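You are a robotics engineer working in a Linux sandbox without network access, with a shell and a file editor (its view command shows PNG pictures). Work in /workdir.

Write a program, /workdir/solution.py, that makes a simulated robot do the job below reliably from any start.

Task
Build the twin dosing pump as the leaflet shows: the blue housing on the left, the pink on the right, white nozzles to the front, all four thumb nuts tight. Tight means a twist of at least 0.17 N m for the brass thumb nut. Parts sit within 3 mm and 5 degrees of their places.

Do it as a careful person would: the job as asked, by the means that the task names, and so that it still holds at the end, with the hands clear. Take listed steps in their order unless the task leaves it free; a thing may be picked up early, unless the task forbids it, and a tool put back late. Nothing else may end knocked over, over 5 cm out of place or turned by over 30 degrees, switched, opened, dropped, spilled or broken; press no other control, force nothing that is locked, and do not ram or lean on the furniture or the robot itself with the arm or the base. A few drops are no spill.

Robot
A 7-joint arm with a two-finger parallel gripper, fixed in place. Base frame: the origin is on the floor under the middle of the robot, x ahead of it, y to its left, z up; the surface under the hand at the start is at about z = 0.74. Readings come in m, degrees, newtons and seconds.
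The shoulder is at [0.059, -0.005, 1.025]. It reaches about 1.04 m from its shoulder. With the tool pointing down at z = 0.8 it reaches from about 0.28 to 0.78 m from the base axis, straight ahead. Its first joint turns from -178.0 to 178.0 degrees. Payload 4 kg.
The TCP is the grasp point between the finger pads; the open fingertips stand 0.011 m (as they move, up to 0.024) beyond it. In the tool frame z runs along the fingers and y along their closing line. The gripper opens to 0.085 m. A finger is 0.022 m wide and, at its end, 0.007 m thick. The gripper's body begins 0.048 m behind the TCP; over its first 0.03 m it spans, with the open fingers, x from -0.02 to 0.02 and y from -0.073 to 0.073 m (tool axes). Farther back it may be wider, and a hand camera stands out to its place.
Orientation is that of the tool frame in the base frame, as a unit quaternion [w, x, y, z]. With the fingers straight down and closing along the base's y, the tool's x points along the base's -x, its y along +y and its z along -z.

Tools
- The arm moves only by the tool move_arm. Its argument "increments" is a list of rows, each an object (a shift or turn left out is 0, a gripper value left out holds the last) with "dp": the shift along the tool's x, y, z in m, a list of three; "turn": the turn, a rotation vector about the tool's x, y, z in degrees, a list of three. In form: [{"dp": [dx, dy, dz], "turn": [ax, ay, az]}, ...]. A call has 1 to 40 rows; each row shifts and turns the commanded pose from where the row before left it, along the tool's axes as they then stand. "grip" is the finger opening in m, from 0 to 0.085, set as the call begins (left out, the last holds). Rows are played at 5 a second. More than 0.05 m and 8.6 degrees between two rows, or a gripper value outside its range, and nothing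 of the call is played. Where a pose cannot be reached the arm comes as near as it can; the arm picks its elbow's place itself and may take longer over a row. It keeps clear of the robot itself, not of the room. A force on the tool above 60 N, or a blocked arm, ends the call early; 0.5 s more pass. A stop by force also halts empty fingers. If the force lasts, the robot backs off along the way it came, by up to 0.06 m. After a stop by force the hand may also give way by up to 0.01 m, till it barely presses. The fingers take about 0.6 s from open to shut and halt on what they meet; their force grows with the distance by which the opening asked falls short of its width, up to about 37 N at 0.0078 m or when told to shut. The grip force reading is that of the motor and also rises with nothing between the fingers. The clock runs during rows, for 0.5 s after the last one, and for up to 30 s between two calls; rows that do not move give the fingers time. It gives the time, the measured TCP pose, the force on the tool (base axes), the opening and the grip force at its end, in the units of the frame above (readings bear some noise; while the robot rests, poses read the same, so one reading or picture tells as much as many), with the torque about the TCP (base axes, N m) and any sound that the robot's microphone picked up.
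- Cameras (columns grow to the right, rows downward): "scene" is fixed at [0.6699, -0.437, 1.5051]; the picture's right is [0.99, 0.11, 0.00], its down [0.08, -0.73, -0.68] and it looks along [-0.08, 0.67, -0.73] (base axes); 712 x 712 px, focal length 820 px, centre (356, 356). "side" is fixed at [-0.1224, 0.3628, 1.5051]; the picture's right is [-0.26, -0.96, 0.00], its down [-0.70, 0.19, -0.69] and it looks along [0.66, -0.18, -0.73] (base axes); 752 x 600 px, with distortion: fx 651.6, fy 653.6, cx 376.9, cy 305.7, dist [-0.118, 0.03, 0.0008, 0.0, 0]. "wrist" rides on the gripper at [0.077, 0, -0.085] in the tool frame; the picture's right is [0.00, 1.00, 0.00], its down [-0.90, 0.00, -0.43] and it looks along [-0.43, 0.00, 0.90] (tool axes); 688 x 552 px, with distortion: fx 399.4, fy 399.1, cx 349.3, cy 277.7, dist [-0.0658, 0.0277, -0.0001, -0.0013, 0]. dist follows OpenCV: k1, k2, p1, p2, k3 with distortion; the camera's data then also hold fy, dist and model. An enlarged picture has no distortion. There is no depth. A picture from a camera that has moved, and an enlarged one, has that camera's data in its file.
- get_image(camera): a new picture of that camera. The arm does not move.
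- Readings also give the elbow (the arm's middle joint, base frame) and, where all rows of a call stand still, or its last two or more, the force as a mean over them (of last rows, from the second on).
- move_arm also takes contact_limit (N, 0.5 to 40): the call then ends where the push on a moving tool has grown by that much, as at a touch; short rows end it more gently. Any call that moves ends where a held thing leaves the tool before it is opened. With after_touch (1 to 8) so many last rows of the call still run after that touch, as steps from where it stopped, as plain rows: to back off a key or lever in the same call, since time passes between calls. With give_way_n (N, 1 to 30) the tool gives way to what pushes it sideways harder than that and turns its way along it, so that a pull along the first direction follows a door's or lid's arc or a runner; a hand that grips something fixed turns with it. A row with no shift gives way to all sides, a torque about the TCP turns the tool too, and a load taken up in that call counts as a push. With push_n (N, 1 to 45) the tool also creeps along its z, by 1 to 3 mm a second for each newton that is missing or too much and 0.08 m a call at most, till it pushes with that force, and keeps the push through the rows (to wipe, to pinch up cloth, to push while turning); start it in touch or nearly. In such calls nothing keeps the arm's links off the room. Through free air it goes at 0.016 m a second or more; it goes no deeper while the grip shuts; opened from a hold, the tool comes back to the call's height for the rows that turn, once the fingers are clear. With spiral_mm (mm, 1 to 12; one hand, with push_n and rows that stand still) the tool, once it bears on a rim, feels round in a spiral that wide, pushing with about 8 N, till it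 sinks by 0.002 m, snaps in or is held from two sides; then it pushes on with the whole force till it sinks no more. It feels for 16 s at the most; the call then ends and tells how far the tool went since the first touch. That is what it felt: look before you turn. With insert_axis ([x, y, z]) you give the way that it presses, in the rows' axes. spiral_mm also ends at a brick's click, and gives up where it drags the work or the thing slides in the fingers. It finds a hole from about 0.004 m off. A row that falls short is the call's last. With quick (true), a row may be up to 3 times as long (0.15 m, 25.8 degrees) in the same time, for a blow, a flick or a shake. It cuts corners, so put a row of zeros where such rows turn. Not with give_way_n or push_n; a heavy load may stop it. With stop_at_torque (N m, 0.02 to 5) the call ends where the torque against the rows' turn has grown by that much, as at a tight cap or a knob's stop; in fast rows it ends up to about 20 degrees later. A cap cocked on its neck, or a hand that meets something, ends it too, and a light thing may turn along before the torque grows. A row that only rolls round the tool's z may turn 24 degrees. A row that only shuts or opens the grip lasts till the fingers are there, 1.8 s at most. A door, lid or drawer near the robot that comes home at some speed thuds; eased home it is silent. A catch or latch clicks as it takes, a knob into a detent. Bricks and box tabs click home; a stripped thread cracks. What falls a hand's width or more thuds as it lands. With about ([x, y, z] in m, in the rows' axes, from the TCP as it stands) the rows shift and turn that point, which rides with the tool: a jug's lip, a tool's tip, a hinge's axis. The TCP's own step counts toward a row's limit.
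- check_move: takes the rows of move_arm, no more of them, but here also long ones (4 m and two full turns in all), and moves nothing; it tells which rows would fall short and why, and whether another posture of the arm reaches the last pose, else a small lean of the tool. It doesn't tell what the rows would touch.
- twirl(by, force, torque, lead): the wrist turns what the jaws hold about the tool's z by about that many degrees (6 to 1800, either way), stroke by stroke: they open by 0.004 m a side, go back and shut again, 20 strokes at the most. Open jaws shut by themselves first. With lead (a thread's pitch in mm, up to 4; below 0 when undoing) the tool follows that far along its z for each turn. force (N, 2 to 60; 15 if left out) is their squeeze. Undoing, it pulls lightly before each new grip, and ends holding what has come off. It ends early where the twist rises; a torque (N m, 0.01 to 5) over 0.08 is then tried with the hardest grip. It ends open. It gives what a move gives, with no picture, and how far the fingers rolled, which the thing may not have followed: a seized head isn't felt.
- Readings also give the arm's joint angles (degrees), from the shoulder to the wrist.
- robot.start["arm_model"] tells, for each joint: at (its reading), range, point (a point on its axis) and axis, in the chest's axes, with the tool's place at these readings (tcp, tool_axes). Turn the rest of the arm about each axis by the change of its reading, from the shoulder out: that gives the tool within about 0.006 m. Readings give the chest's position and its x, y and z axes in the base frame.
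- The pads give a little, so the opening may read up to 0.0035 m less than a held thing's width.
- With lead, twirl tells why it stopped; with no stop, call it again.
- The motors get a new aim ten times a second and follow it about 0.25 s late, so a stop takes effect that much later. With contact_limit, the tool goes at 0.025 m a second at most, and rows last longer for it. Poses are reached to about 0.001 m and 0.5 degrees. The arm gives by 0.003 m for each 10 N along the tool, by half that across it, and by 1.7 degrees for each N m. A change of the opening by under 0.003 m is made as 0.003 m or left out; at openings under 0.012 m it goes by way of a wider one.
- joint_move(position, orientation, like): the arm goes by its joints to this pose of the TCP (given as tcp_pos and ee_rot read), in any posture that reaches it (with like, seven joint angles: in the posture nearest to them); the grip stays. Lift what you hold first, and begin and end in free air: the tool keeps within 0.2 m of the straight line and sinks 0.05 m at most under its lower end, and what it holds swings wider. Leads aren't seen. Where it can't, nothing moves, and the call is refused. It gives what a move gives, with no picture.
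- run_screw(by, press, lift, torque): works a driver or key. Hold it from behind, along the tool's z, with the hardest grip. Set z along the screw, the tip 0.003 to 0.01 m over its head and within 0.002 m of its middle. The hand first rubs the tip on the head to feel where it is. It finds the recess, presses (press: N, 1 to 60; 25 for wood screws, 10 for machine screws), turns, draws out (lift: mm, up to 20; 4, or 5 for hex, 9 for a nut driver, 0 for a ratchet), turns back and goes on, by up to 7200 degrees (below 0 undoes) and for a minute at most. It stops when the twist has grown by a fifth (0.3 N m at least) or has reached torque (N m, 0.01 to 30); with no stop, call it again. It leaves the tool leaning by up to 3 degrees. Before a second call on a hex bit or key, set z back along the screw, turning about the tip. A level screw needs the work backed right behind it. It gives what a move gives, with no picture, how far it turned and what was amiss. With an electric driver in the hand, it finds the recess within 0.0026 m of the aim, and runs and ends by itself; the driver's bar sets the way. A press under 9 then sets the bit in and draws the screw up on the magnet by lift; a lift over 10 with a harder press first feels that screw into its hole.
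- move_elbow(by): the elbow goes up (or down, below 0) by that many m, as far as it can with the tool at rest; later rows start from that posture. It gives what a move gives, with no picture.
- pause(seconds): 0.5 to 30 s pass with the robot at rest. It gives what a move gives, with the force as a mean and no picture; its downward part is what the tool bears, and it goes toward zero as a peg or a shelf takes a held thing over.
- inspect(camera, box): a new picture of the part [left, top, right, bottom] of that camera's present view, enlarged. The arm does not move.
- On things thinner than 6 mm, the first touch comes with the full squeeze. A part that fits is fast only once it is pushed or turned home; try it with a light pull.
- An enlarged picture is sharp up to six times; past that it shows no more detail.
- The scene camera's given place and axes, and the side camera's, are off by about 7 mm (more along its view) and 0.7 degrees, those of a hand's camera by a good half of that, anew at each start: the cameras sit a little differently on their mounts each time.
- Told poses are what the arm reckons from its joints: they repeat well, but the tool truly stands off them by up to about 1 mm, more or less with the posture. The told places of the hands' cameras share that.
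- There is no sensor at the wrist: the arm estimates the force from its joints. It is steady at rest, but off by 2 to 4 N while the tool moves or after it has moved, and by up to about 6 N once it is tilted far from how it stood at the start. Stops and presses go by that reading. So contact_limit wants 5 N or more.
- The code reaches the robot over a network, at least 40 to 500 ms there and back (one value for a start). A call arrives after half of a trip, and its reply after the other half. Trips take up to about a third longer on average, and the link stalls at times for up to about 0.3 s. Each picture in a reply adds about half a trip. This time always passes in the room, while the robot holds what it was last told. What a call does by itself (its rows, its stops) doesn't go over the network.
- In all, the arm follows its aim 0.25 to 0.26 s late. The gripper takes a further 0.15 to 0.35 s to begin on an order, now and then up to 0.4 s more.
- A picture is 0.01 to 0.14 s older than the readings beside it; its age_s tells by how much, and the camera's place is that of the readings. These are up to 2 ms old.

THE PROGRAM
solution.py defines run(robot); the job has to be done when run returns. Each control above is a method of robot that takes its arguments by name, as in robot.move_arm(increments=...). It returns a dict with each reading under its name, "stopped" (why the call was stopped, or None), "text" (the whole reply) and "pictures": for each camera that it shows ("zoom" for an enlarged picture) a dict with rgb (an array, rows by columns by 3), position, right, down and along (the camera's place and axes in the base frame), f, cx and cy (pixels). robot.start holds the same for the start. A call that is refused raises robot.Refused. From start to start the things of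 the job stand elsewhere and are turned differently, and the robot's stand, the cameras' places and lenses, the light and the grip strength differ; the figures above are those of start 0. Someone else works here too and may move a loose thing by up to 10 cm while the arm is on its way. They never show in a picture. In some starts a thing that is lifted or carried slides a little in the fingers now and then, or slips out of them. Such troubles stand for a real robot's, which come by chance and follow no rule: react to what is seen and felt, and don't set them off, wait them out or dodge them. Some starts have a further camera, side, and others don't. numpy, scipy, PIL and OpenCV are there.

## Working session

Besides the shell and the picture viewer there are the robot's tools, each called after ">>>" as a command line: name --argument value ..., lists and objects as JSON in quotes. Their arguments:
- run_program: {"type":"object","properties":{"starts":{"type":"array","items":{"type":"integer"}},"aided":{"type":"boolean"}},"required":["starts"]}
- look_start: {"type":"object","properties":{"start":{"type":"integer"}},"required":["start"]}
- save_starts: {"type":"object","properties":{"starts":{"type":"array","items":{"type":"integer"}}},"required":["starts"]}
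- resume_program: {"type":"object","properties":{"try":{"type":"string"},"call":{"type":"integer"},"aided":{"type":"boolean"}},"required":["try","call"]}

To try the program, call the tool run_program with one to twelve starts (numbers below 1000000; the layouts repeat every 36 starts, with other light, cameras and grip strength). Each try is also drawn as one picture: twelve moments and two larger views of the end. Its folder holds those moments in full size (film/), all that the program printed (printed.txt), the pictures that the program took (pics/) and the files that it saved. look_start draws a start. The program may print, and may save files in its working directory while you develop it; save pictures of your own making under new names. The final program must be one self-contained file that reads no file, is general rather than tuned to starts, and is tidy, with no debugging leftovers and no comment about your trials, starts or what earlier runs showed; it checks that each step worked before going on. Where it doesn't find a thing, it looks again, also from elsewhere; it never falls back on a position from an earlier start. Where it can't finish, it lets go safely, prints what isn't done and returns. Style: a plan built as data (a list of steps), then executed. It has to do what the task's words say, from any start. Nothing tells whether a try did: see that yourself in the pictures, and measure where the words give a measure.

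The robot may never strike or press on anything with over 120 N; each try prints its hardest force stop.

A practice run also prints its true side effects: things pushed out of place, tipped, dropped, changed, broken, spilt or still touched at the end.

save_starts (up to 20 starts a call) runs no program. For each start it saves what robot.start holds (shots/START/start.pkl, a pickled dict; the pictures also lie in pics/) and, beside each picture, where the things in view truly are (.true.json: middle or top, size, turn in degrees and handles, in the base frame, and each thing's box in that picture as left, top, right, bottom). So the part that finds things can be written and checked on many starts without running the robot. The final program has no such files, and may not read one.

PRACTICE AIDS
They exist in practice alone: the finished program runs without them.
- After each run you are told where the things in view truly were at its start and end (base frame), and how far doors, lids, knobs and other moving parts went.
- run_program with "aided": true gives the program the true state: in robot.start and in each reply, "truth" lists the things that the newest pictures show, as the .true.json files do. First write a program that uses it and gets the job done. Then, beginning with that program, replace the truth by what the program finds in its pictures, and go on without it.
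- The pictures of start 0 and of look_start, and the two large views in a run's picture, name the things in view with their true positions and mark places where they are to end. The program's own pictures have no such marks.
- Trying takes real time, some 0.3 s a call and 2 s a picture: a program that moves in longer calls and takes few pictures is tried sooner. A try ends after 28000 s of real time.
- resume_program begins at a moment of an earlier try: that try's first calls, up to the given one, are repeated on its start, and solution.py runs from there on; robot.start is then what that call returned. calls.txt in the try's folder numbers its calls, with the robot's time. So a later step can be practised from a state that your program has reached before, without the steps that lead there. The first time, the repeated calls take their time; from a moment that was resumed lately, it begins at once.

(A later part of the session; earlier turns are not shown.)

```bash
cd /workdir/dev && cat p3_hand.py
```

```text
# ---------------------------------------------------------------- the hand

FLIP = np.diag([1.0, -1.0, -1.0])
WIDE_OPEN = 85.0


def fingertip(opening):
    """How far (mm) the fingertips stand beyond the TCP at that opening (mm)."""
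    return 24.1 - 57 + np.sqrt(57 ** 2 - (opening / 2 - 6) ** 2)


def finger_blocks(opening, closing_to):
    """A finger as blocks (mm): half its width along x, then its span along y and along z."""
    inner, half, tip = closing_to / 2, opening / 2, fingertip(closing_to)
    return [(11, inner, half + 7, tip - 38, tip),
            (7.5, inner + 6, half + 14, tip - 40, tip - 6.4),
            (14.5, inner + 1, half + 15, tip - 60, tip - 39),
            (14.5, inner + 1, half + 32, tip - 62, tip - 45),
            (18, 0, half + 44, tip - 80, tip - 58)]


def finger_shape(opening):
    """What the fingers hide from the camera."""
    shape = Shape()
    for side, (x, near, far, top, bottom) in product((-1, 1), finger_blocks(opening, opening)):
        shape.box([0, side * (near + far) / 2, (top + bottom) / 2], [x, (far - near) / 2, (bottom - top) / 2])
    return shape


@cache
def hand_blocks(opening, closing_to):
    """The low and high corners (mm) of blocks that fill half the hand as it goes from one opening to the other."""
    half, tip = opening / 2, fingertip(closing_to)
    webs = [(7.5, half, half + out, tip - 46, tip - up) for out, up in ((18, 13), (23, 23), (28, 34))]
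    blocks = [(-x, x, *rest) for x, *rest in finger_blocks(opening, closing_to) + webs]
    blocks += [(-20, 20, 0, 65 + 0.2 * half, -100, tip - 70), (-55, 99, 0, 18, -125, -80),
               (-42, 42, 0, 45, -330, -96), (0, 80, 0, 46, -176, -130)]
    return np.array(blocks, np.float32).reshape(-1, 3, 2).transpose(2, 0, 1)


def hand_bottom(tool, opening, closing_to):
    """The level of the hand's lowest corner, with a margin for all that lies behind the fingers."""
    low, high = hand_blocks(opening, closing_to)
    up = np.array([tool[2, 0], -abs(tool[2, 1]), tool[2, 2]])
    return float(tool[2, 3] + (np.minimum(low * up, high * up).sum(1) - 6 * (high[:, 2] < -40)).min() * MM)


def clearance(tool, opening, closing_to, points):
    """How far (mm) the points are from the hand while its fingers go from one opening to the other."""
    low, high = hand_blocks(opening, closing_to)
    points = points[points[:, 2] > hand_bottom(tool, opening, closing_to) - 1.2 * MM]
    local = (place(inverse(tool), points) / MM).astype(np.float32)
    local[:, 1] = np.abs(local[:, 1])
    out = np.maximum(low - local[:, None], local[:, None] - high)
    return float((np.linalg.norm(np.maximum(out, 0), axis=2) + np.minimum(out.max(2), 0)).min(initial=99))


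def pointing(heading, tilt=0.0):
    """Fingers down and the camera's side towards heading; tilt swings the fingers that way."""
    return turn([0, 0, heading]) @ FLIP @ turn([0, tilt, 0])


def heading_of(pose):
    return float(np.degrees(np.arctan2(pose[0, 1], -pose[1, 1])))


def raised(pose, height):
    return frame(pose[:3, 3] + height * UP, pose[:3, :3])


class Hand:
    """Moves the tool to poses, and keeps track of the pose that the arm was last told to take."""

    def __init__(self, robot):
        self.robot = robot
        model, chest = robot.start["arm_model"], np.array(robot.start["chest position"])
        joints = np.array(model["point"])
        self.shoulder = chest + [*joints[0, :2], joints[1, 2]]
        self.length = np.linalg.norm(joints[5] - model["tcp"])
        self.upper, self.lower = np.linalg.norm(joints[[3, 5]] - joints[[1, 3]], axis=1)
        self.span = [abs(self.upper + self.lower * np.exp(1j * np.radians(bend))) for bend in (141, 20)]
        self.skew, self.skews = np.zeros(3), []
        self.resume(robot.start)

    def read(self, reply):
        w, x, y, z = reply["ee_rot"]
        self.reply, self.joints = reply, reply["joint angles"]
        self.pose = frame(np.array(reply["tcp_pos"]) + self.skew, Rotation.from_quat([x, y, z, w]).as_matrix())
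        self.opening = reply["grip_width"] / MM
        return reply

    def learn(self, pose):
        """The tool scatters a little about its aim, so each reading betters the estimate of that aim."""
        error = offset(pose, self.aim)
        for part, limit in ((slice(0, 3), 2.0), (slice(3, 6), 1.0)):
            if np.abs(error[part]).max() > limit:
                self.doubt[part] += 1.0
        gain = self.doubt / (self.doubt + np.repeat([0.08, 0.05], 3))
        self.aim, self.doubt = nudged(self.aim, gain * error), (1 - gain) * self.doubt

    def align(self, tool):
        """The camera's told place is a little off the tool's; the hand takes on the camera's reckoning."""
        self.skews = self.skews[-6:] + [tool[:3, 3] - self.pose[:3, 3] + self.skew]
        shift = np.median(self.skews, 0) - self.skew
        self.skew += shift
        self.pose[:3, 3] += shift
        self.aim = frame(self.aim[:3, 3] + shift, self.aim[:3, :3])

    def resume(self, reply):
        """Takes up the pose at which a call that steers by itself has left the tool."""
        self.read(reply)
        self.aim, self.doubt = self.pose.copy(), np.full(6, 0.3)
        return reply

    def bearing(self, point):
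        return float(np.degrees(np.arctan2(point[1] - self.shoulder[1], point[0] - self.shoulder[0])))

    def around(self, bearing, distance, z):
        return np.append(self.shoulder[:2] + turn([0, 0, bearing])[:2, 0] * distance, z)

    def twist(self, pose, near=0.0):
        """The tool's heading against the arm's, which is about what the last joint reads."""
        return near + wrap(heading_of(pose) - self.bearing(pose[:3, 3]) - near)

    def stretch(self, pose):
        """From the shoulder to the wrist at that pose."""
        return pose[:3, 3] - self.length * pose[:3, 2] - self.shoulder

    def reaches(self, pose):
        return self.span[0] <= np.linalg.norm(self.stretch(pose)) <= self.span[1]

    def wrist(self, pose):
        """The sizes of the fifth and sixth joints' angles at that pose, with the elbow up."""
        arm = self.stretch(pose)
        length, level = np.linalg.norm(arm), np.linalg.norm(arm[:2])
        droop = np.arccos(np.clip((length ** 2 + self.lower ** 2 - self.upper ** 2) / (2 * length * self.lower), -1, 1))
        side = np.cross(UP, arm) / level
        hinge = np.cross(turn(np.degrees(droop) * side) @ arm / length, pose[:3, 2])
        size = max(np.linalg.norm(hinge), 1e-6)
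        return np.degrees([np.arccos(np.clip(hinge @ side / size, -1, 1)), np.arcsin(min(size, 1))])

    def within_reach(self, pose):
        """The pose, moved towards the robot or away from it as far as the arm needs."""
        arm = self.stretch(pose)
        length = np.clip(np.linalg.norm(arm), *self.span)
        level = np.sqrt(max(length ** 2 - arm[2] ** 2, 0.01))
        return frame(pose[:3, 3] + np.append(arm[:2] * (level / np.linalg.norm(arm[:2]) - 1), 0), pose[:3, :3])

    def line(self, start, end, step, angle=8.0):
        change = offset(end, start)
        count = int(max(1, np.ceil(np.linalg.norm(change[:3]) * MM / step),
                        np.ceil(np.linalg.norm(change[3:]) / angle)))
        return [nudged(start, change * (i + 1) / count) for i in range(count)]

    def follow(self, poses, grip=None, **limits):
        """Plays the poses as rows. Returns why the call stopped, or None."""
        for first in range(0, len(poses), 40):
            rows, aim = rows_through(self.aim, poses[first:first + 40])
            way = np.repeat(np.linalg.norm([[row["dp"], row["turn"]] for row in rows], axis=2).sum(0) / [MM, 1], 3)
            if grip is not None:
                limits["grip"] = float(np.clip(grip, 0, WIDE_OPEN)) * MM
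            start = self.aim
            reply = self.read(self.robot.move_arm(increments=rows, **limits))
            if reply["stopped"]:
                trail = [start] + poses[first:first + 40]
                self.aim = nearest_on(trail, self.pose[:3, 3])
                self.doubt += np.repeat([0.05, 0.005], 3)
            else:
                self.aim = aim
                self.doubt += (way * np.repeat([0.002, 0.001], 3)) ** 2 + np.repeat([0.002, 0.0005], 3)
            self.learn(self.pose)
            if reply["stopped"]:
                return reply["stopped"]
        return None

    def run(self, poses, grip=None):
        """Plays rows that are to meet nothing."""
        stopped = self.follow(poses, grip)
        if stopped:
            raise Trouble("a move was stopped: " + stopped)
        error = offset(self.pose, poses[-1])
        if np.linalg.norm(error[:3]) > 8 or np.linalg.norm(error[3:]) > 3:
            raise Trouble("the arm fell short of its aim")

    def go(self, pose, grip=None, step=0.03):
        self.run(self.line(self.aim, pose, step) + [pose], grip)

    def feel(self, pose, force, step=1.5 * MM):
        """Goes straight to the pose unless it meets something; returns the way left to go, in mm."""
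        self.follow(self.line(self.aim, pose, step, 2.0), contact_limit=force)
        return float(np.linalg.norm(self.pose[:3, 3] - pose[:3, 3]) / MM)

    def work_in(self):
        """Presses down and feels round in a spiral, until what is held sinks onto its guide."""
        self.resume(self.robot.move_arm(increments=[{}] * 3, push_n=10, spiral_mm=3,
                                        insert_axis=(-self.pose[2, :3]).tolist()))

    def set_grip(self, opening):
        self.follow([self.aim], opening)
        self.follow([self.aim])
        return self.opening

    def route(self, goal, level):
        """Poses that rise to the level, cross over with the wrist inside its range, and come down to the goal."""
        start = self.aim
        ends = [self.within_reach(raised(pose, max(0.0, level - pose[2, 3]))) for pose in (start, goal)]
        headings = [self.twist(start, self.joints[6]) + self.bearing(start[:3, 3]),
                    self.twist(goal) + self.bearing(goal[:3, 3])]
        keys = [np.hstack([pose[:3, 3], heading, turn_of(pointing(heading).T @ pose[:3, :3])])
                for heading, pose in zip(headings, ends)]
        if max(np.linalg.norm(key[4:]) for key in keys) > 40:
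            keys[1:1] = [np.append(key[:4], np.zeros(3)) for key in keys]
        way = [ends[0]]
        for a, b in zip(keys, keys[1:]):
            length, swing = np.linalg.norm((b - a)[:3]), abs(b[3] - a[3]) + np.linalg.norm((b - a)[4:])
            for key in np.linspace(a, b, int(np.ceil(max(1, length / 0.03, swing / 8))) + 1)[1:]:
                way.append(self.within_reach(frame(key[:3], pointing(key[3]) @ turn(key[4:]))))
        poses = []
        for a, b in zip([start] + way, way + [goal]):
            poses += self.line(a, b, 0.035, 8.3)
        return poses + [goal]

    def travel(self, goal, level, grip=None):
        self.run(self.route(goal, level), grip)

    def can_travel(self, goal, level):
        poses = self.route(goal, level)
        rows, _ = rows_through(self.aim, poses[::-(len(poses) // 40 + 1)][::-1])
        return "fall short" not in self.robot.check_move(increments=rows)["text"]

    def rise(self, level):
        """Goes straight up to the level, and inwards as far as its reach demands."""
        above = self.within_reach(raised(self.aim, max(0.0, level - self.aim[2, 3])))
        low = raised(self.aim, np.clip(level - self.aim[2, 3], 0, 0.04))
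        self.follow(self.line(self.aim, low, 0.01) + self.line(low, above, 0.02) + [above])

    def unwind(self):
        """If the arm has drifted into an odd posture, it goes high up and takes the usual one."""
        _, shoulder, elbow, _, forearm, wrist, last = self.joints
        if shoulder < -15 or abs(elbow) > 75 or abs(forearm) > 75 or wrist < 0 or abs(last) > 172:
            self.rise(1.1)
            bearing = self.bearing(self.aim[:3, 3])
            x, y, z, w = Rotation.from_matrix(pointing(bearing)).as_quat().tolist()
            try:
                self.resume(self.robot.joint_move(position=self.around(bearing, 0.45, 1.12).tolist(),
                                                  orientation=[w, x, y, z], like=[bearing, 15, 0, 70, 0, 95, 0]))
            except self.robot.Refused:
                self.resume(self.robot.move_elbow(by=0.3))


def rows_through(aim, poses):
    """The rows that lead from aim through the poses, and the aim that they end at."""
    rows = []
    for pose in poses:
        shift = np.round(place(inverse(aim), pose[:3, 3]), 4)
        swing = np.round(turn_of(aim[:3, :3].T @ pose[:3, :3]), 2)
        rows.append({"dp": shift.tolist(), "turn": swing.tolist()})
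        aim = aim @ frame(shift, turn(swing))
    return rows, aim


def nearest_on(trail, point):
    """The pose along the trail of poses that lies nearest to the point."""
    spots = []
    for a, b in zip(trail, trail[1:]):
        step = b[:3, 3] - a[:3, 3]
        share = np.clip((point - a[:3, 3]) @ step / max(step @ step, 1e-12), 0, 1)
        spots.append(nudged(a, share * offset(b, a)))
    return min(spots, key=lambda pose: np.linalg.norm(pose[:3, 3] - point))
```

```bash
cd /workdir/dev && cat p5_bench.py
```

```text
# ---------------------------------------------------------------- what is where

class Bench:
    def __init__(self):
        self.table = TABLE_Z
        self.drive = None    # its pose
        self.built = {}      # for each step done, the pose of its part on the drive
        self.loose = []
        self.trays = []
        self.fixtures = []   # points on the trays' rims and on the leaflet
        self.spots = []      # places where a part may be set down, if there is room

    def floor(self, point):
        """The point, dropped onto the table or into the tray that lies under it."""
        inside = any((np.abs(place(inverse(tray), point)[:2]) < TRAY * MM).all() for tray in self.trays)
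        return np.append(point[:2], self.table + inside * TRAY_FLOOR * MM)

    def things(self):
        on_drive = [Thing(step.kind, self.drive @ pose) for step, pose in self.built.items()]
        return [Thing(DRIVE, self.drive)] + on_drive + self.loose

    def is_new(self, thing):
        """Whether the thing stands where nothing else is known to."""
        core = thing.kind.rings[-1]
        if (np.abs(place(inverse(self.drive), thing.position)[:2]) / MM < BODY + 0.5 * core).all():
            return False
        return all(apart(thing.position, other.position) > 0.8 * (core + other.kind.rings[-1]) * MM
                   for other in self.loose)

    def is_known(self, thing, view):
        """Whether a known part of its kind shows at the same place in the view."""
        size = 0.7 * thing.kind.extent / MM * view.scale(thing.middle)
        return any(np.linalg.norm(view.project(other.middle) - view.project(thing.middle)) < size
                   for other in self.things() if other.kind is thing.kind)

    def contact(self, points, margin):
        """The share of the points that lie in the floor or in a known thing, these being grown by margin (m)."""
        inside = points[:, 2] < self.floor(points.mean(0))[2] + margin
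        solids = [(thing.kind.bulk, thing.pose) for thing in self.things()]
        for shape, pose in solids + [(TRAY_SHAPE, tray) for tray in self.trays]:
            local = place(inverse(pose), points)
            inside |= shape.hides(local, local + 1e-6, margin)
        return inside.mean()

    def bears(self, thing):
        """Whether the thing could lie like that: it rests on something, and is not sunk into anything."""
        return (self.contact(place(thing.pose, thing.kind.bulk.skin()), 3 * MM) > 0
                and self.contact(place(thing.pose, thing.kind.shape.skin()), -3 * MM) < 0.1)

    def is_standing(self, thing):
        return lean_of(thing.pose) < 5 and abs(thing.position - self.floor(thing.position))[2] < 2.5 * MM

    def is_seated(self, pose, step):
        """Whether a part at that pose is in the step's seat. A nut may be anywhere on its thread."""
        error = offset(pose, self.seat(step))
        if step.kind is NUT:
            error[2] -= np.clip(error[2], 0, THREAD - NUT_SEAT)
        return np.linalg.norm(error[:3]) < 2.8 and lean_of(pose) < 5

    def tiles(self, view):
        """The middles of tiles on the floor and on the drive that cover what the view shows."""
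        eye, along, steps = view.pose[:3, 3], view.pose[:3, 2], TILE * np.arange(-4, 5)
        middle = eye + along * (self.table - eye[2]) / along[2]
        spots = [self.floor(middle + shift) for shift in lattice(steps, steps, [0])]
        spots += list(place(self.drive, lattice((-SHAFT_X, SHAFT_X), [0], (DECK, 82, NUT_SEAT))))
        return [spot for spot in spots if view.shows(spot[None]) and np.linalg.norm(spot - eye) < 0.5]

    def obstacles(self, near, without=None, within=0.22):
        clouds = [place(thing.pose, thing.kind.bulk.skin()) for thing in self.things() if thing is not without]
        points = np.vstack(clouds + self.fixtures)
        return points[(apart(points, near) < within) & (points[:, 2] > near[2] - 8 * MM)]

    def blockers(self, thing):
        """What may hide the thing from the camera."""
        return [(other.kind.shape, other.pose, MM) for other in self.things()
                if other is not thing and apart(thing.position, other.position) < 0.08 + other.kind.radius * MM]

    def parts(self, without=()):
        """What is on the drive, as one shape."""
        shape = Shape()
        for step, pose in self.built.items():
            if step not in without:
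                shape.add(step.kind.shape, pose)
        return shape

    def assembly(self, without=()):
        shape = self.parts(without)
        shape.add(DRIVE.shape, np.eye(4))
        return shape

    def group(self, step):
        """The step and those built on it, and their parts as one shape in the frame of the first."""
        steps, shape = [other for other in self.built if step in (other, other.base)], Shape()
        for other in steps:
            shape.add(other.kind.shape, inverse(self.built[step]) @ self.built[other])
        return steps, shape

    def top_rings(self):
        """The level and the radii of the topmost large circles on the drive's left and on its right."""
        rings = [DRIVE.rings] * 2
        for step, pose in self.built.items():
            if step.kind.radius > 20:
                rings[int(pose[0, 3] > 0)] = (pose[2, 3] / MM + step.kind.rings[0], *step.kind.rings[1:])
        return rings

    def seat(self, step):
        base = self.drive if step.base is None else self.drive @ self.built[step.base]
        return base @ frame(np.array(step.spot) * MM)

    def free_spot(self, kind, hand):
        """A place with room for a part of that kind, in easy reach."""
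        def cost(spot):
            room = apart(self.obstacles(spot + 9 * MM * UP), spot).min(initial=1) / MM - kind.radius
            outside = self.floor(spot)[2] == self.table
            return crowding(room / 12) + 20 * abs(apart(spot, hand.shoulder) - 0.52) + outside * kind.radius / 4
        return frame(self.floor(min(self.spots, key=cost)))


# ---------------------------------------------------------------- choosing how to hold a part

TILTS = (0, 6, -6, 12, -12, 18, -18, 24, 30, 36, 42, 48)
SHIFTS = (0, 3, -3, 6, -6)
STRAY_TILTS = range(-48, 61, 6)
TWIRL_TWIST, STRAY_ROLL, LEAN_COST = 90.0, 80.0, 0.4
Hold = namedtuple("Hold", "tool width cost")
Landing = namedtuple("Landing", "yaw drop cost")


def crowding(gap):
    """The cost of passing things with that gap (mm)."""
    return 0.5 * max(0.0, 5 - gap) ** 2 if gap > 0 else 60 - 20 * gap


def regrip_cost(kind):
    """The cost of setting a part down and taking it anew."""
    return 9.0 if kind is NUT else 40.0


def tilt_for_upright(held):
    """The tilt of the tool at which a part with that pose in it stands upright."""
    return float(np.degrees(np.arctan2(held[0, 2], -held[2, 2])))


class Planner:
    def __init__(self, bench, hand):
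        self.bench, self.hand = bench, hand
        self.snags = []      # tool poses at which something has failed in this step

    def awkwardness(self, tool, best_twist=0.0, most_roll=55.0):
        """The cost of that pose of the tool to the arm. Poses like those that have failed cost more."""
        if not all(self.hand.reaches(raised(tool, height)) for height in (0, 0.06)):
            return np.inf
        twist, (roll, bend) = self.hand.twist(tool), self.hand.wrist(tool)
        if abs(twist) + roll > 170 or roll > most_roll or bend < 6:
            return np.inf
        failures = sum(apart(snag[:3, 3], tool[:3, 3]) < 0.03 and abs(snag[:3, 1] @ tool[:3, 1]) > 0.9
                       and snag[:3, 2] @ tool[:3, 2] > 0.96 for snag in self.snags)
        strain = max(0, abs(twist) + roll - 135) + max(0, roll - 25, 16 - bend)
        return 0.01 * abs(twist - best_twist) + 0.1 * strain + 6 * failures

    # ---- parts that stand upright

    def holds(self, thing):
        kind = thing.kind
        for direction, width in kind.grips:
            headings = np.arange(0, 360, 15) if direction is None else np.array([-90, 90]) + direction
            for heading, tilt, shift in product(headings + yaw_of(thing.pose), TILTS, SHIFTS):
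                axes = pointing(heading, tilt)
                level = max(kind.tip, kind.ledge + 1.5 + 11 * np.sin(np.radians(abs(tilt))))
                tips = thing.position + MM * (level * UP + shift * np.cross(UP, axes[:, 1]))
                tool = frame(tips - fingertip(width) * MM * axes[:, 2], axes)
                yield Hold(tool, width, 0.12 * abs(tilt) + 0.5 * abs(shift) + self.awkwardness(tool))

    def mounting(self, step, held, width, points):
        """The best way to bring the held part to its seat. A roller may be let go above it, to slide down its pin."""
        kind, seat = step.kind, self.bench.seat(step)
        off_axis = lean_of(held.pose) < 176 or np.linalg.norm(held.position[:2]) > 2.5 * MM
        if kind is NUT and off_axis:
            return Landing(0, 0, np.inf)
        options = []
        for yaw, drop in product(np.arange(0, 360, kind.period if kind.period > 45 else 15),
                                 (0, 4, 7, 10.5) if kind is ROLLER else (0,)):
            tool = seat @ frame(drop * MM * UP, yaw=yaw) @ inverse(held.pose)
            options.append((tool, Landing(yaw, drop, 0.3 * drop + self.awkwardness(tool, TWIRL_TWIST * (kind is NUT)))))
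        best = Landing(0, 0, np.inf)
        for tool, landing in sorted(options, key=lambda option: option[1].cost):
            if landing.cost < best.cost:
                cost = landing.cost + crowding(clearance(tool, width + 4, width, points))
                best = min(best, landing._replace(cost=cost), key=lambda each: each.cost)
        return best

    def hold(self, thing, step):
        """The best way to take the thing so that it can be mounted."""
        around = self.bench.obstacles(thing.position, thing)
        at_seat = self.bench.obstacles(self.bench.seat(step)[:3, 3])
        best, landings = Hold(None, 0, np.inf), {}
        for tool, width, cost in sorted(self.holds(thing), key=lambda hold: hold.cost):
            if cost >= best.cost:
                break
            cost += crowding(clearance(tool, width + 8, width, around))
            if cost < best.cost:
                held = Thing(thing.kind, inverse(tool) @ thing.pose)
                period = thing.kind.period if thing.kind.period > 45 else 1
                key = *np.round(held.position, 4), round(heading_of(inverse(held.pose))) % period
                if key not in landings:
                    landings[key] = min(self.mounting(step, held, width, at_seat).cost, regrip_cost(thing.kind))
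                if cost + landings[key] < best.cost and self.hand.can_travel(tool, CLEAR_Z):
                    best = Hold(tool, width, cost + landings[key])
        if best.tool is None:
            raise Trouble(f"the {thing.kind.name} is out of reach")
        return best

    # ---- parts that lie anyhow

    def stray_holds(self, thing):
        """The closing line crosses the part's axis and is about level; the hand tilts about it."""
        level_direction = np.degrees(np.arctan2(-thing.pose[2, 0], thing.pose[2, 1]))
        for direction, width, low, high in thing.kind.girths:
            for angle in np.arange(0, 360, 20) + level_direction if direction is None else (direction, direction + 180):
                closing = thing.pose[:3, :3] @ turn([0, 0, angle])[:, 0]
                if abs(closing[2]) > 0.65:
                    continue
                ahead = np.cross(UP, closing) / np.linalg.norm(closing[:2])
                for tilt in STRAY_TILTS:
                    axes = np.column_stack([ahead, closing, np.cross(ahead, closing)]) @ turn([0, tilt, 0])
                    for level, shift, depth in product(spaced(low + 1.8, high - 1.8, 4), (-7, -3.5, 0, 3.5, 7), (3, 8)):
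                        pad = axes @ [shift, 0, fingertip(width) - depth]
                        tool = frame(place(thing.pose, level * MM * UP) - pad * MM, axes)
                        margin = 0.3 * abs(shift) - 0.5 * depth + 4 + 0.3 * abs(level - (low + high) / 2)
                        yield Hold(tool, width, 0.04 * abs(tilt) + 10 * abs(closing[2]) + margin)

    @staticmethod
    def release(held, width):
        """How the tool stands over a spot on the floor to let go of a part as upright as can be, and the cost."""
        best, wanted = Hold(None, width, np.inf), tilt_for_upright(held.pose)
        for tilt in sorted([np.clip(wanted, -55, 70), *range(-55, 71, 5)], key=lambda tilt: abs(wrap(tilt - wanted))):
            cost = LEAN_COST * abs(wrap(tilt - wanted))
            if cost < best.cost:
                tool = frame(rotation=pointing(0, tilt))
                part = Thing(held.kind, tool @ held.pose)
                bottom = held.kind.bulk.lowest(part.pose)
                fall = max(0.0, bottom - hand_bottom(tool, width + 10, width) + 1.2 * MM)
                tool[:3, 3] = -part.middle[0], -part.middle[1], fall - bottom
                cost += 0.04 * abs(tilt) + 0.25 * (fall / MM) ** 2
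                best = min(best, Hold(tool, width, cost), key=lambda each: each.cost)
        return best

    def setting_down(self, held, width):
        """The pose of the tool at which the held part is set down on a free spot."""
        spot, over = self.bench.free_spot(held.kind, self.hand), self.release(held, width).tool
        points = self.bench.obstacles(spot[:3, 3] + 9 * MM * UP, within=0.33)
        # A part that is left on its side lies across the arm, where the hand can lean either way.
        across = 0.1 * (lean_of(over @ held.pose) > 45)
        tools = [pose @ over for pose in spun(spot, range(0, 360, 15))]
        costs = [self.awkwardness(tool, most_roll=STRAY_ROLL) + across * abs(abs(self.hand.twist(tool)) - 90)
                 + crowding(clearance(tool, width + 10, width, points)) for tool in tools]
        for index in np.argsort(costs)[:6]:
            if self.hand.can_travel(tools[index], CLEAR_Z):
                return tools[index]
        raise Trouble(f"there is no place to set down the {held.kind.name}")

    def stray_hold(self, thing):
        """The best way to take a part that lies anyhow, so that it can be set down more upright."""
        kind, floor = thing.kind, self.bench.floor(thing.position)
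        floor[2] = max(floor[2], kind.bulk.lowest(thing.pose) - MM)
        around = self.bench.obstacles(floor + 9 * MM * UP, within=0.33)
        body = np.vstack([place(pose, kind.bulk.skin()) for pose in spun(thing.pose, (0, 180))])
        options = []
        for hold in self.stray_holds(thing):
            if hand_bottom(hold.tool, hold.width + 10, hold.width) > floor[2] + 1.2 * MM:
                held = Thing(kind, inverse(hold.tool) @ thing.pose)
                wanted = tilt_for_upright(held.pose)
                options.append((hold.cost + LEAN_COST * max(0, wanted - 70, -55 - wanted), hold, held))
        best = Hold(None, 0, np.inf)
        for least, (tool, width, cost), held in sorted(options, key=lambda option: option[0]):
            if least >= best.cost:
                break
            cost += self.awkwardness(tool, most_roll=STRAY_ROLL)
            if cost < best.cost:
                cost += self.release(held, width).cost
            if cost < best.cost and clearance(tool, width + 10, width + 4, body) > 0.5:
                cost += crowding(clearance(tool, width + 10, width, around))
                if cost < best.cost and self.hand.can_travel(tool, CLEAR_Z):
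                    best = Hold(tool, width, cost)
        if best.tool is None:
            raise DeadEnd(f"the {kind.name} lies out of reach")
        return best
```

```bash
cd /workdir/dev && sed -n 1,260p p6_job.py
```

```text
# ---------------------------------------------------------------- the job

TRIES = 8
SNUG, TIGHT = 0.22, 0.32   # N m; the reading of the torque may be off by 0.1
LOOKOUT_Z = 1.08
LOOKOUTS = [(0.56, 24, bearing) for bearing in (-48, -24, 0, 24, 48)] + \
           [(0.44, 0, bearing) for bearing in (48, 24, 0, -24, -48)]
FAR_LOOKOUTS = [(0.5, 12, bearing) for bearing in (-72, -36, -12, 12, 36, 72)]
STATIONS = ((0, 0), (0, 25), (-70, 20), (-150, 0), (70, 20), (150, 0))


class Job:
    def __init__(self, robot):
        self.robot = robot
        self.hand = Hand(robot)
        self.eyes = Eyes(robot, self.hand)
        self.bench = Bench()
        self.planner = Planner(self.bench, self.hand)
        self.held, self.width = None, 0.0
        self.stray = None    # where the part of this step was lost, until it stands upright again
        self.jams = 0

    def level(self):
        """The height of the TCP at which the hand and what it holds pass over everything."""
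        return CLEAR_Z + max(0.025, np.linalg.norm(self.held.middle) + self.held.kind.extent if self.held else 0)

    def view(self, point=None, radius=0.0):
        """The camera's whole view, or an enlarged one of what lies within radius (mm) of the point."""
        view = self.eyes.whole() if point is None else self.eyes.close_up(point, radius)
        if self.held:
            view.blockers.append((self.held.kind.bulk, view.tool @ self.held.pose, 1.5 * MM))
        return view

    def lookout(self, centre, distance, tilt, bearing):
        """The pose high above the bench that lies at that distance and bearing from the centre's."""
        bearing += self.hand.bearing(centre)
        return self.hand.within_reach(frame(self.hand.around(bearing, distance, LOOKOUT_Z), pointing(bearing, tilt)))

    # ---- finding the drive

    def find_drive(self):
        """Looks for the drive from where the hand is, and then from lookouts to both sides."""
        bench, shape = self.bench, self.bench.assembly()
        centre = (self.hand.pose if bench.drive is None else bench.drive)[:3, 3].copy()
        for bearing in (None, 0, 20, 40, -20, -40, -60, -80, 60, 80):
            if bearing is not None:
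                self.hand.travel(self.lookout(centre, 0.5, 14, bearing), LOOKOUT_Z)
            found = detect_drive(self.view(), shape, bench.top_rings())
            if found:
                view = self.view(place(found.pose, [0, 0, 0.075]), 100)
                found = fit(shape, found.pose, [view], (3, 3, 3, 0.5, 0.5, 2), (3, 1.5, 0.8))
            if found and found.share > 0.4:
                yaw = yaw_of(found.pose)
                if bench.drive is None:
                    bench.drive = frame(found.pose[:3, 3], yaw=yaw)
                else:
                    before = yaw_of(bench.drive)
                    bench.drive = frame([*found.pose[:2, 3], bench.table], yaw=before + wrap(yaw - before, 180))
                return
        raise Trouble("the drive was not found")

    def calibrate(self):
        """Looks at the drive from all round, to learn how the camera sits on its mount."""
        bench, sightings = self.bench, []
        middle = np.append(bench.drive[:2, 3], TABLE_Z + DECK * MM)
        for twist, tilt in STATIONS:
            self.hand.travel(self.eyes.station(middle, self.hand.bearing(middle) + twist, tilt, 0.23), 0.93)
            view = self.view()
            rough = locate(DRIVE, bench.drive, [view], 20, 3, 6).pose
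            views = [self.view(place(rough, [x * MM, 0, 0.075]), 53) for x in (-SHAFT_X, SHAFT_X)]
            found = fit(DRIVE.shape, rough, views, (10, 10, 10, 1, 1, 3))
            if found.share < 0.3:
                raise Trouble("the drive is not where it was")
            sightings.append((view.pose, found))
        correction, drive, misfits = calibrate(sightings, self.eyes.correction)
        if max(misfits) > 4:
            raise Trouble("the looks at the drive do not agree")
        self.eyes.correction, bench.drive, bench.table = correction, drive, drive[2, 3]

    def find_front(self):
        """Looks at the long face that is turned towards the robot. The front is the one with the labels."""
        bench = self.bench
        bearing = self.hand.bearing(bench.drive[:3, 3])
        if abs(wrap(yaw_of(bench.drive) - 90 - bearing)) < 90:
            bench.drive = bench.drive @ frame(yaw=180)
        twist = np.clip(wrap(yaw_of(bench.drive) - 90 - bearing), -150, 150)
        face = place(bench.drive, np.array([0, -BODY[1], 33]) * MM)
        self.hand.travel(self.eyes.station(face, bearing + twist, -16, 0.27), 0.93)
        view = self.view()
        self.follow_drive([view])
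        if label_contrast(view, bench.drive) < 0.3:
            bench.drive = bench.drive @ frame(yaw=180)

    # ---- finding the parts

    def scan(self, near=None):
        """Notes the parts in view that are not yet known, each after a closer look."""
        view = self.view()
        for kind in PARTS:
            for pose in detect(view, kind):
                thing = Thing(kind, pose)
                if self.bench.is_new(thing) and (near is None or apart(near, thing.position) < 0.15):
                    self.confirm(thing)
        return view

    def confirm(self, thing):
        kind, view = thing.kind, self.view(thing.middle, 1.1 * thing.kind.radius + 8)
        found = locate(kind, thing.pose, [view], 3, 4, 3)
        side = facing(view, found.pose) if kind.period == 360 else 1.0
        whole = found.count > 0.85 * len(view.bare().outline(kind.shape, found.pose)[0])
        low = kind.radius < 20 or found.pose[2, 3] < self.bench.floor(thing.position)[2] + 7.5 * MM
        if found.share > 0.55 and whole and low and has_colour(kind, found.pose, view) and abs(side) > 0.25:
            thing.pose = frame(found.pose[:3, 3], yaw=yaw_of(found.pose) + 180 * (side < 0))
            self.bench.loose.append(thing)

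    def survey(self):
        bench, views = self.bench, []
        for lookout in LOOKOUTS:
            self.hand.travel(self.lookout(bench.drive[:3, 3], *lookout), LOOKOUT_Z, WIDE_OPEN)
            views.append(self.scan())
        bench.trays = detect_trays(views, bench.drive[:3, 3])
        bench.fixtures = [place(tray, TRAY_SHAPE.skin()) for tray in bench.trays]
        bench.spots = [spot for tray in bench.trays for spot in place(tray, lattice(*[range(-70, 71, 35)] * 2, [0]))]
        if len(bench.trays) == 2:
            bench.fixtures.append(detect_leaflet(views, bench.trays, self.hand.shoulder))

    def lookouts_from(self, point):
        """All the lookouts, those that are nearest to the point first."""
        poses = [self.lookout(self.bench.drive[:3, 3], *lookout) for lookout in LOOKOUTS + FAR_LOOKOUTS]
        return sorted(poses, key=lambda pose: apart(place(pose, [0, 0, 0.3]), point))

    def find(self, step):
        """A loose part for the step. If none is known, looks for one from the lookouts."""
        bench, start = self.bench, self.hand.pose[:3, 3]
        lookouts = self.lookouts_from(start)
        while not any(thing.kind is step.kind for thing in bench.loose):
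            if not lookouts:
                self.stray = start
                raise Trouble(f"no {step.kind.name} was found standing")
            self.hand.travel(lookouts.pop(0), LOOKOUT_Z, WIDE_OPEN)
            self.scan()
        return min((thing for thing in bench.loose if thing.kind is step.kind),
                   key=lambda thing: apart(thing.position, bench.seat(step)[:3, 3]))

    # ---- a part that was lost

    def stray_view(self, thing):
        return self.view(thing.middle, 1.1 * thing.kind.extent / MM + 14).behind(*self.bench.blockers(thing))

    def examine(self, thing, spot, first):
        """Adds views from two sides to the first, to measure how the thing lies. Tells whether it is there."""
        kind, views = thing.kind, [first]
        for twist in (-75, 75):
            station = self.eyes.station(spot, self.hand.bearing(spot) + twist, -10, 0.27)
            self.hand.travel(station, self.level())
            views.append(self.stray_view(thing))
        for found in triangulate(kind, spot, views):
            thing.pose = found.pose
            whole = sum(len(view.bare().outline(kind.allround, found.pose)[0]) for view in views)
            note("examine", kind.name, f"{found.share:.2f}/{found.count}/{whole}", thing.position * 1e3, round(lean_of(thing.pose)), self.bench.bears(thing))
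            if found.share > 0.48 and found.count > 0.4 * whole and self.bench.bears(thing):
                if kind.period == 360 and sum(facing(view, found.pose) for view in views) < 0:
                    thing.pose = found.pose @ frame(yaw=180)
                return not self.bench.is_known(thing, first)
        return False

    def leads(self, kind, view, near):
        """The likeliest places in the view for a part that lies anyhow, each with a fit to an enlarged view."""
        bench, leads = self.bench, []
        guesses = [guess for guess in detect_strays(view, kind, bench.tiles(view))
                   if not bench.is_known(Thing(kind, guess.pose), view)]
        for guess in sorted(guesses, key=lambda guess: apart(guess.spot, near) - 2 * guess.score)[:6]:
            close = self.stray_view(Thing(kind, guess.pose))
            for found in stray_fits(close, kind, guess.spot)[:3]:
                thing, whole = Thing(kind, found.pose), len(close.bare().outline(kind.allround, found.pose)[0])
                note("  lead", round(guess.score, 2), guess.spot * 1e3, f"{found.share:.2f}/{found.count}/{whole}", round(lean_of(found.pose)))
                if found.share > 0.5 and found.count > 0.5 * whole and not bench.is_known(thing, view):
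                    leads.append((merit(found), thing, guess.spot, close))
                    break
        return [lead[1:] for lead in sorted(leads, key=lambda lead: -lead[0])[:3]]

    def search(self, kind):
        """Looks for a lost part: round the place where it was lost, and then from the lookouts."""
        bench, near = self.bench, self.bench.floor(self.stray)
        known = list(bench.loose)
        for station in [self.eyes.station(near, self.hand.bearing(near), 8, 0.32)] + self.lookouts_from(near):
            self.hand.travel(station, self.level(), WIDE_OPEN)
            view = self.scan()
            for thing in bench.loose:
                if thing.kind is kind and thing not in known:
                    return thing
            for thing, spot, close in self.leads(kind, view, near):
                if self.examine(thing, spot, close):
                    return thing
        raise DeadEnd(f"no {kind.name} was found")

    def retrieve(self, step):
        """Finds the lost part and turns it upright, by halves if need be, unless it has landed well."""
        hand, bench = self.hand, self.bench
        for _ in range(TRIES):
            if self.held:
                self.set_down()
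            hand.unwind()
            thing = self.search(step.kind)
            if step.kind is ROLLER and thing.pose[:3, 2] @ thing.position < 0:
                # Either end may be its top; the one that points up or away from the robot is the easier.
                thing.pose = flipped(ROLLER, thing.pose)
            self.stray = None
            if thing in bench.loose:
                return
            if bench.is_seated(thing.pose, step):
                bench.built[step] = inverse(bench.drive) @ upright(thing.pose)
                return
            if bench.is_standing(thing):
                return bench.loose.append(Thing(step.kind, upright(thing.pose)))
            self.stray = thing.middle
            hold = self.planner.stray_hold(thing)
            self.planner.snags.append(hold.tool)
            hand.travel(raised(hold.tool, 2 * step.kind.extent), self.level(), hold.width + 10)
            self.take(thing, hold.tool, hold.width)
        raise DeadEnd(f"the {step.kind.name} could not be stood upright")

    # ---- picking up

    def look_at(self, thing, slack, swing):
        """Measures where the thing stands. If it is gone, it is forgotten and looked for close by."""
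        view = self.view(thing.middle, 1.1 * thing.kind.radius + slack + 4)
        view.blockers += self.bench.blockers(thing)
        pose = frame(self.bench.floor(thing.position), thing.pose[:3, :3])
        found = locate(thing.kind, pose, [view], slack, swing, 0.3)
        if found.share < 0.35:
            self.bench.loose.remove(thing)
            raise Trouble(f"the {thing.kind.name} is not where it was")
        thing.pose = upright(found.pose)

    def pick(self, thing, step):
        hand, planner, level = self.hand, self.planner, self.level()
        hold = planner.hold(thing, step)
        planner.snags.append(hold.tool)
        hand.travel(hand.within_reach(raised(hold.tool, level - hold.tool[2, 3])), level, hold.width + 30)
        self.scan(thing.position)
        self.look_at(thing, 6, 5)
        planner.snags.pop()
        hold = planner.hold(thing, step)
        planner.snags.append(hold.tool)
        grasp = inverse(hold.tool) @ thing.pose
        hover = (thing.kind.height - thing.kind.tip + 14) * MM
        hand.travel(raised(hold.tool, hover), level, hold.width + 8)
        self.look_at(thing, 2, 2)
        tool = thing.pose @ inverse(grasp)
        hand.go(raised(tool, hover - 8 * MM))
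        self.take(thing, tool, hold.width)
        self.check_hold()

    def take(self, thing, tool, width):
        """Feels down to that pose of the tool, closes the fingers on the thing, and lifts it."""
        hand = self.hand
        opening = hand.opening
```

```bash
cd /workdir/dev && sed -n 260,500p p6_job.py
```

```text
        opening = hand.opening
        if hand.feel(tool, 8, 2.5 * MM) > 2.5:
            raise Trouble(f"the fingers met something beside the {thing.kind.name}")
        if not -4.5 < hand.set_grip(0) - width < 1.5:
            hand.set_grip(opening)
            raise Trouble(f"the fingers did not close on the {thing.kind.name}")
        self.planner.snags.pop()
        if thing in self.bench.loose:
            self.bench.loose.remove(thing)
            self.bench.spots.append(thing.position)
        self.held, self.width, self.jams = Thing(thing.kind, inverse(hand.pose) @ thing.pose), width, 0
        hand.go(raised(hand.aim, 0.03), step=0.01)

    def check_hold(self):
        """Measures how the part sits in the fingers; it may have slid."""
        kind = self.held.kind
        view = self.eyes.close_up(place(self.hand.pose, self.held.middle), 1.1 * kind.radius + 9)
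        found = locate_held(kind, view, self.held.pose)
        if found.share < 0.35:
            self.jams += 1
            raise Trouble(f"the {kind.name} is not in the fingers as it should be")
        self.held.pose = inverse(view.tool) @ found.pose

    def holds_on(self):
        return self.held is not None and abs(self.hand.opening - self.width + 1.5) < 4

    # ---- putting on

    def follow_drive(self, views):
        """Measures where the drive is. The parts on it have some play, so they count only as proof."""
        bench = self.bench
        expected, spread = frame([*bench.drive[:2, 3], bench.table], bench.drive[:3, :3]), (1, 1, 0.4, 0.02, 0.02, 0.5)
        parts = (bench.parts(), expected, 0.5 * MM)
        found = fit(DRIVE.shape, expected, [view.behind(parts) for view in views], spread, (3, 1.5, 0.8, 0.4))
        if found.share < 0.5 and fit(bench.assembly(), found.pose, views, spread).share < 0.3:
            self.find_drive()
            raise Trouble("the drive is not where it was")
        bench.drive = upright(found.pose)

    def follow_part(self, step, view, spread):
        """Measures where the step's part is on the drive; what it carries goes along. Tells whether it was seen."""
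        bench = self.bench
        steps, shape = bench.group(step)
        view = view.behind((bench.assembly(steps), bench.drive, 0.3 * MM))
        found = fit(shape, bench.drive @ bench.built[step], [view], spread)
        if found.share < 0.4:
            return False
        change = inverse(bench.drive) @ upright(found.pose) @ inverse(bench.built[step])
        for other in steps:
            bench.built[other] = change @ bench.built[other]
        return True

    def sight_seat(self, step):
        """Measures afresh where the step's part has to go."""
        whole = self.view()
        side = np.sign((step.base or step).spot[0])
        spot = (step.spot[:2] if step.kind is NUT else (side * SHAFT_X, 0))
        view = self.view(place(self.bench.drive, np.array([*spot, 85]) * MM), 50)
        self.follow_drive([view, whole])
        if step.base and not self.follow_part(step.base, view, (0.7, 0.7, 0.1, 0.05, 0.05, 5)):
            raise Trouble(f"the {step.base.name} cannot be made out")

    def height_over(self, seat):
        return (place(self.hand.pose, self.held.position)[2] - seat[2, 3]) / MM

    def let_go(self, room=4.0):
        hand, self.held = self.hand, None
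        hand.set_grip(self.width + room)
        hand.go(raised(hand.aim, 0.03), step=0.01)
        hand.go(raised(hand.aim, 0.01), max(60, self.width + 20))

    def set_down(self):
        """Puts the held part on a free spot, as upright as the hand can."""
        hand, held = self.hand, self.held
        tool = self.planner.setting_down(held, self.width)
        self.planner.snags.append(tool)
        hand.travel(raised(tool, 12 * MM), self.level())
        self.planner.snags.pop()
        hand.feel(raised(tool, -12 * MM), 6)
        thing = Thing(held.kind, hand.pose @ held.pose)
        note("release", round(lean_of(thing.pose)), round(self.hand.twist(tool)), offset(hand.pose, tool)[2].round(1), hand.joints)
        if self.stray is None and self.holds_on():
            self.bench.loose.append(Thing(held.kind, upright(thing.pose)))
        else:
            self.stray = thing.middle
        self.let_go(10)

    def mount(self, step):
        hand, bench = self.hand, self.bench
        landing = self.planner.mounting(step, self.held, self.width, bench.obstacles(bench.seat(step)[:3, 3]))
        if landing.cost > regrip_cost(step.kind) or self.jams >= 2:
            return self.set_down()
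        rest = THREAD - NUT_SEAT if step.kind is NUT else landing.drop

        def tool_at(height):
            return bench.seat(step) @ frame(height * MM * UP, yaw=landing.yaw) @ inverse(self.held.pose)

        def is_on():
            return self.height_over(bench.seat(step)) < rest + min(3, (step.entry - rest) / 2)

        above = tool_at((CLEAR_Z - bench.seat(step)[2, 3]) / MM)
        back = turn([0, 0, heading_of(above)])[:, 0] * (30 + 0.7 * step.kind.radius) * MM
        self.planner.snags.append(above)
        hand.travel(hand.within_reach(frame(above[:3, 3] - back, above[:3, :3])), self.level())
        self.check_hold()
        self.sight_seat(step)
        hand.travel(tool_at(step.entry + 6), above[2, 3])
        self.check_hold()
        hand.go(tool_at(step.entry + 3))
        hand.feel(tool_at(landing.drop or rest - 1.5), 13)
        note("landed", step.name, landing, round(self.height_over(bench.seat(step)) - rest, 2), hand.reply["force"])
        if self.holds_on() and not is_on():
            hand.work_in()
            note("WORKED IN", round(self.height_over(bench.seat(step)) - rest, 2), hand.reply["stopped"])
        if not (self.holds_on() and is_on()):
            self.jams += 1
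            raise Trouble(f"the {step.name} did not go on")
        bench.built[step] = inverse(bench.drive) @ raised(bench.seat(step), (rest - landing.drop) * MM)
        if step.kind is NUT:
            self.twirl(step, 150, SNUG)
        else:
            self.let_go()

    def check_seat(self, step):
        """Looks whether the part of that step is in its seat, and returns how high (mm) it is above it."""
        bench = self.bench
        part = Thing(step.kind, bench.drive @ bench.built[step])
        view = self.view(part.middle, 1.2 * step.kind.radius + 7)
        if step.kind is NUT:
            bench.built[step] = inverse(bench.drive) @ locate(NUT, part.pose, [view], 1.5, 10, 0.5).pose
        seen = self.follow_part(step, view, (0.5, 0.5, 2, 0.1, 0.1, 6))
        pose = bench.drive @ bench.built[step]
        note("seat", step.name, offset(pose, bench.seat(step)))
        if not (seen and bench.is_seated(pose, step)):
            del bench.built[step]
            self.stray = part.middle
            raise Trouble(f"the {step.name} is not in its seat")
        return offset(pose, bench.seat(step))[2]

    def twirl(self, step, angle, torque):
        """Turns the nut that is between the fingers. Tells whether the torque was reached."""
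        reply = self.hand.resume(self.robot.twirl(by=angle, force=15, torque=torque, lead=PITCH))
        note("twirl", reply.get("fingers rolled"), reply.get("strokes"), reply["stopped"], reply["joint angles"], reply["force"])
        self.held = None
        self.hand.set_grip(self.width + 10)
        lower = raised(self.bench.built[step], -reply.get("fingers rolled", 0) / 360 * PITCH * MM)
        self.bench.built[step] = raised(lower, max(0.0, NUT_SEAT * MM - lower[2, 3]))
        return "torque" in (reply["stopped"] or "")

    def screw(self, step):
        """Runs the nut down its stud until it is snug, and then tightens it."""
        hand, bench, snug, slipped = self.hand, self.bench, False, False

        def tool_at(height):
            grasp = place(bench.drive @ bench.built[step], (NUT.tip + fingertip(self.width) + height) * MM * UP)
            return frame(grasp, pointing(hand.bearing(grasp) + TWIRL_TWIST))

        if np.linalg.norm(offset(hand.pose, tool_at(0))[:3]) > 8:
            hand.travel(tool_at(20), self.level(), self.width + 10)
        for _ in range(8):
            down = self.check_seat(step) < (THREAD - NUT_SEAT) / 2
            hand.travel(tool_at(0), 0)
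            if not (snug and down):
                snug = self.twirl(step, 900, SNUG)
            elif self.twirl(step, 90, TIGHT) or slipped:
                return self.let_go()
            else:
                snug, slipped = False, True
        raise Trouble(f"the {step.name} did not get tight")

    # ---- the steps

    def recover(self):
        """Brings the hand back to a safe height, with the part if it still has it."""
        hand = self.hand
        hand.follow([hand.aim])
        if self.held and not self.holds_on():
            self.held, self.stray = None, place(hand.pose, self.held.middle)
        hand.rise(self.level())
        hand.unwind()

    def insist(self, action, *arguments):
        """Repeats the action until it goes through."""
        for attempt in range(1, TRIES + 1):
            try:
                return action(*arguments)
            except (Trouble, self.robot.Refused, ValueError) as trouble:
                note("RETRY", type(trouble).__name__, trouble)
                self.recover()
                if attempt == TRIES or isinstance(trouble, DeadEnd):
                    raise

    def get_bearings(self):
        self.hand.unwind()
        self.find_drive()
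        self.calibrate()
        self.find_front()

    def do(self, step):
        for _ in range(6):
            if self.stray is not None:
                self.retrieve(step)
            if step in self.bench.built:
                break
            if self.held is None:
                self.hand.unwind()
                self.pick(self.find(step), step)
            self.mount(step)
        else:
            raise DeadEnd(f"there is no way to hold the {step.kind.name} for its seat")
        if step.kind is NUT:
            self.screw(step)
        self.check_seat(step)
        self.planner.snags.clear()

    def withdraw(self):
        """Sets down what is still in the hand, and lifts the hand clear."""
        self.recover()
        if self.held:
            self.insist(self.set_down)
        self.hand.rise(1.0)


def run(robot):
    job, left = Job(robot), list(PLAN)
    try:
        job.insist(job.get_bearings)
        job.insist(job.survey)
        while left:
            job.insist(job.do, left[0])
            left.pop(0)
    except Exception as trouble:
        print(f"Stopped: {trouble}. Not done:", ", ".join(step.name for step in left))
    try:
        job.withdraw()
    except Exception as trouble:
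        print(f"The hand is not clear: {trouble}.")
```

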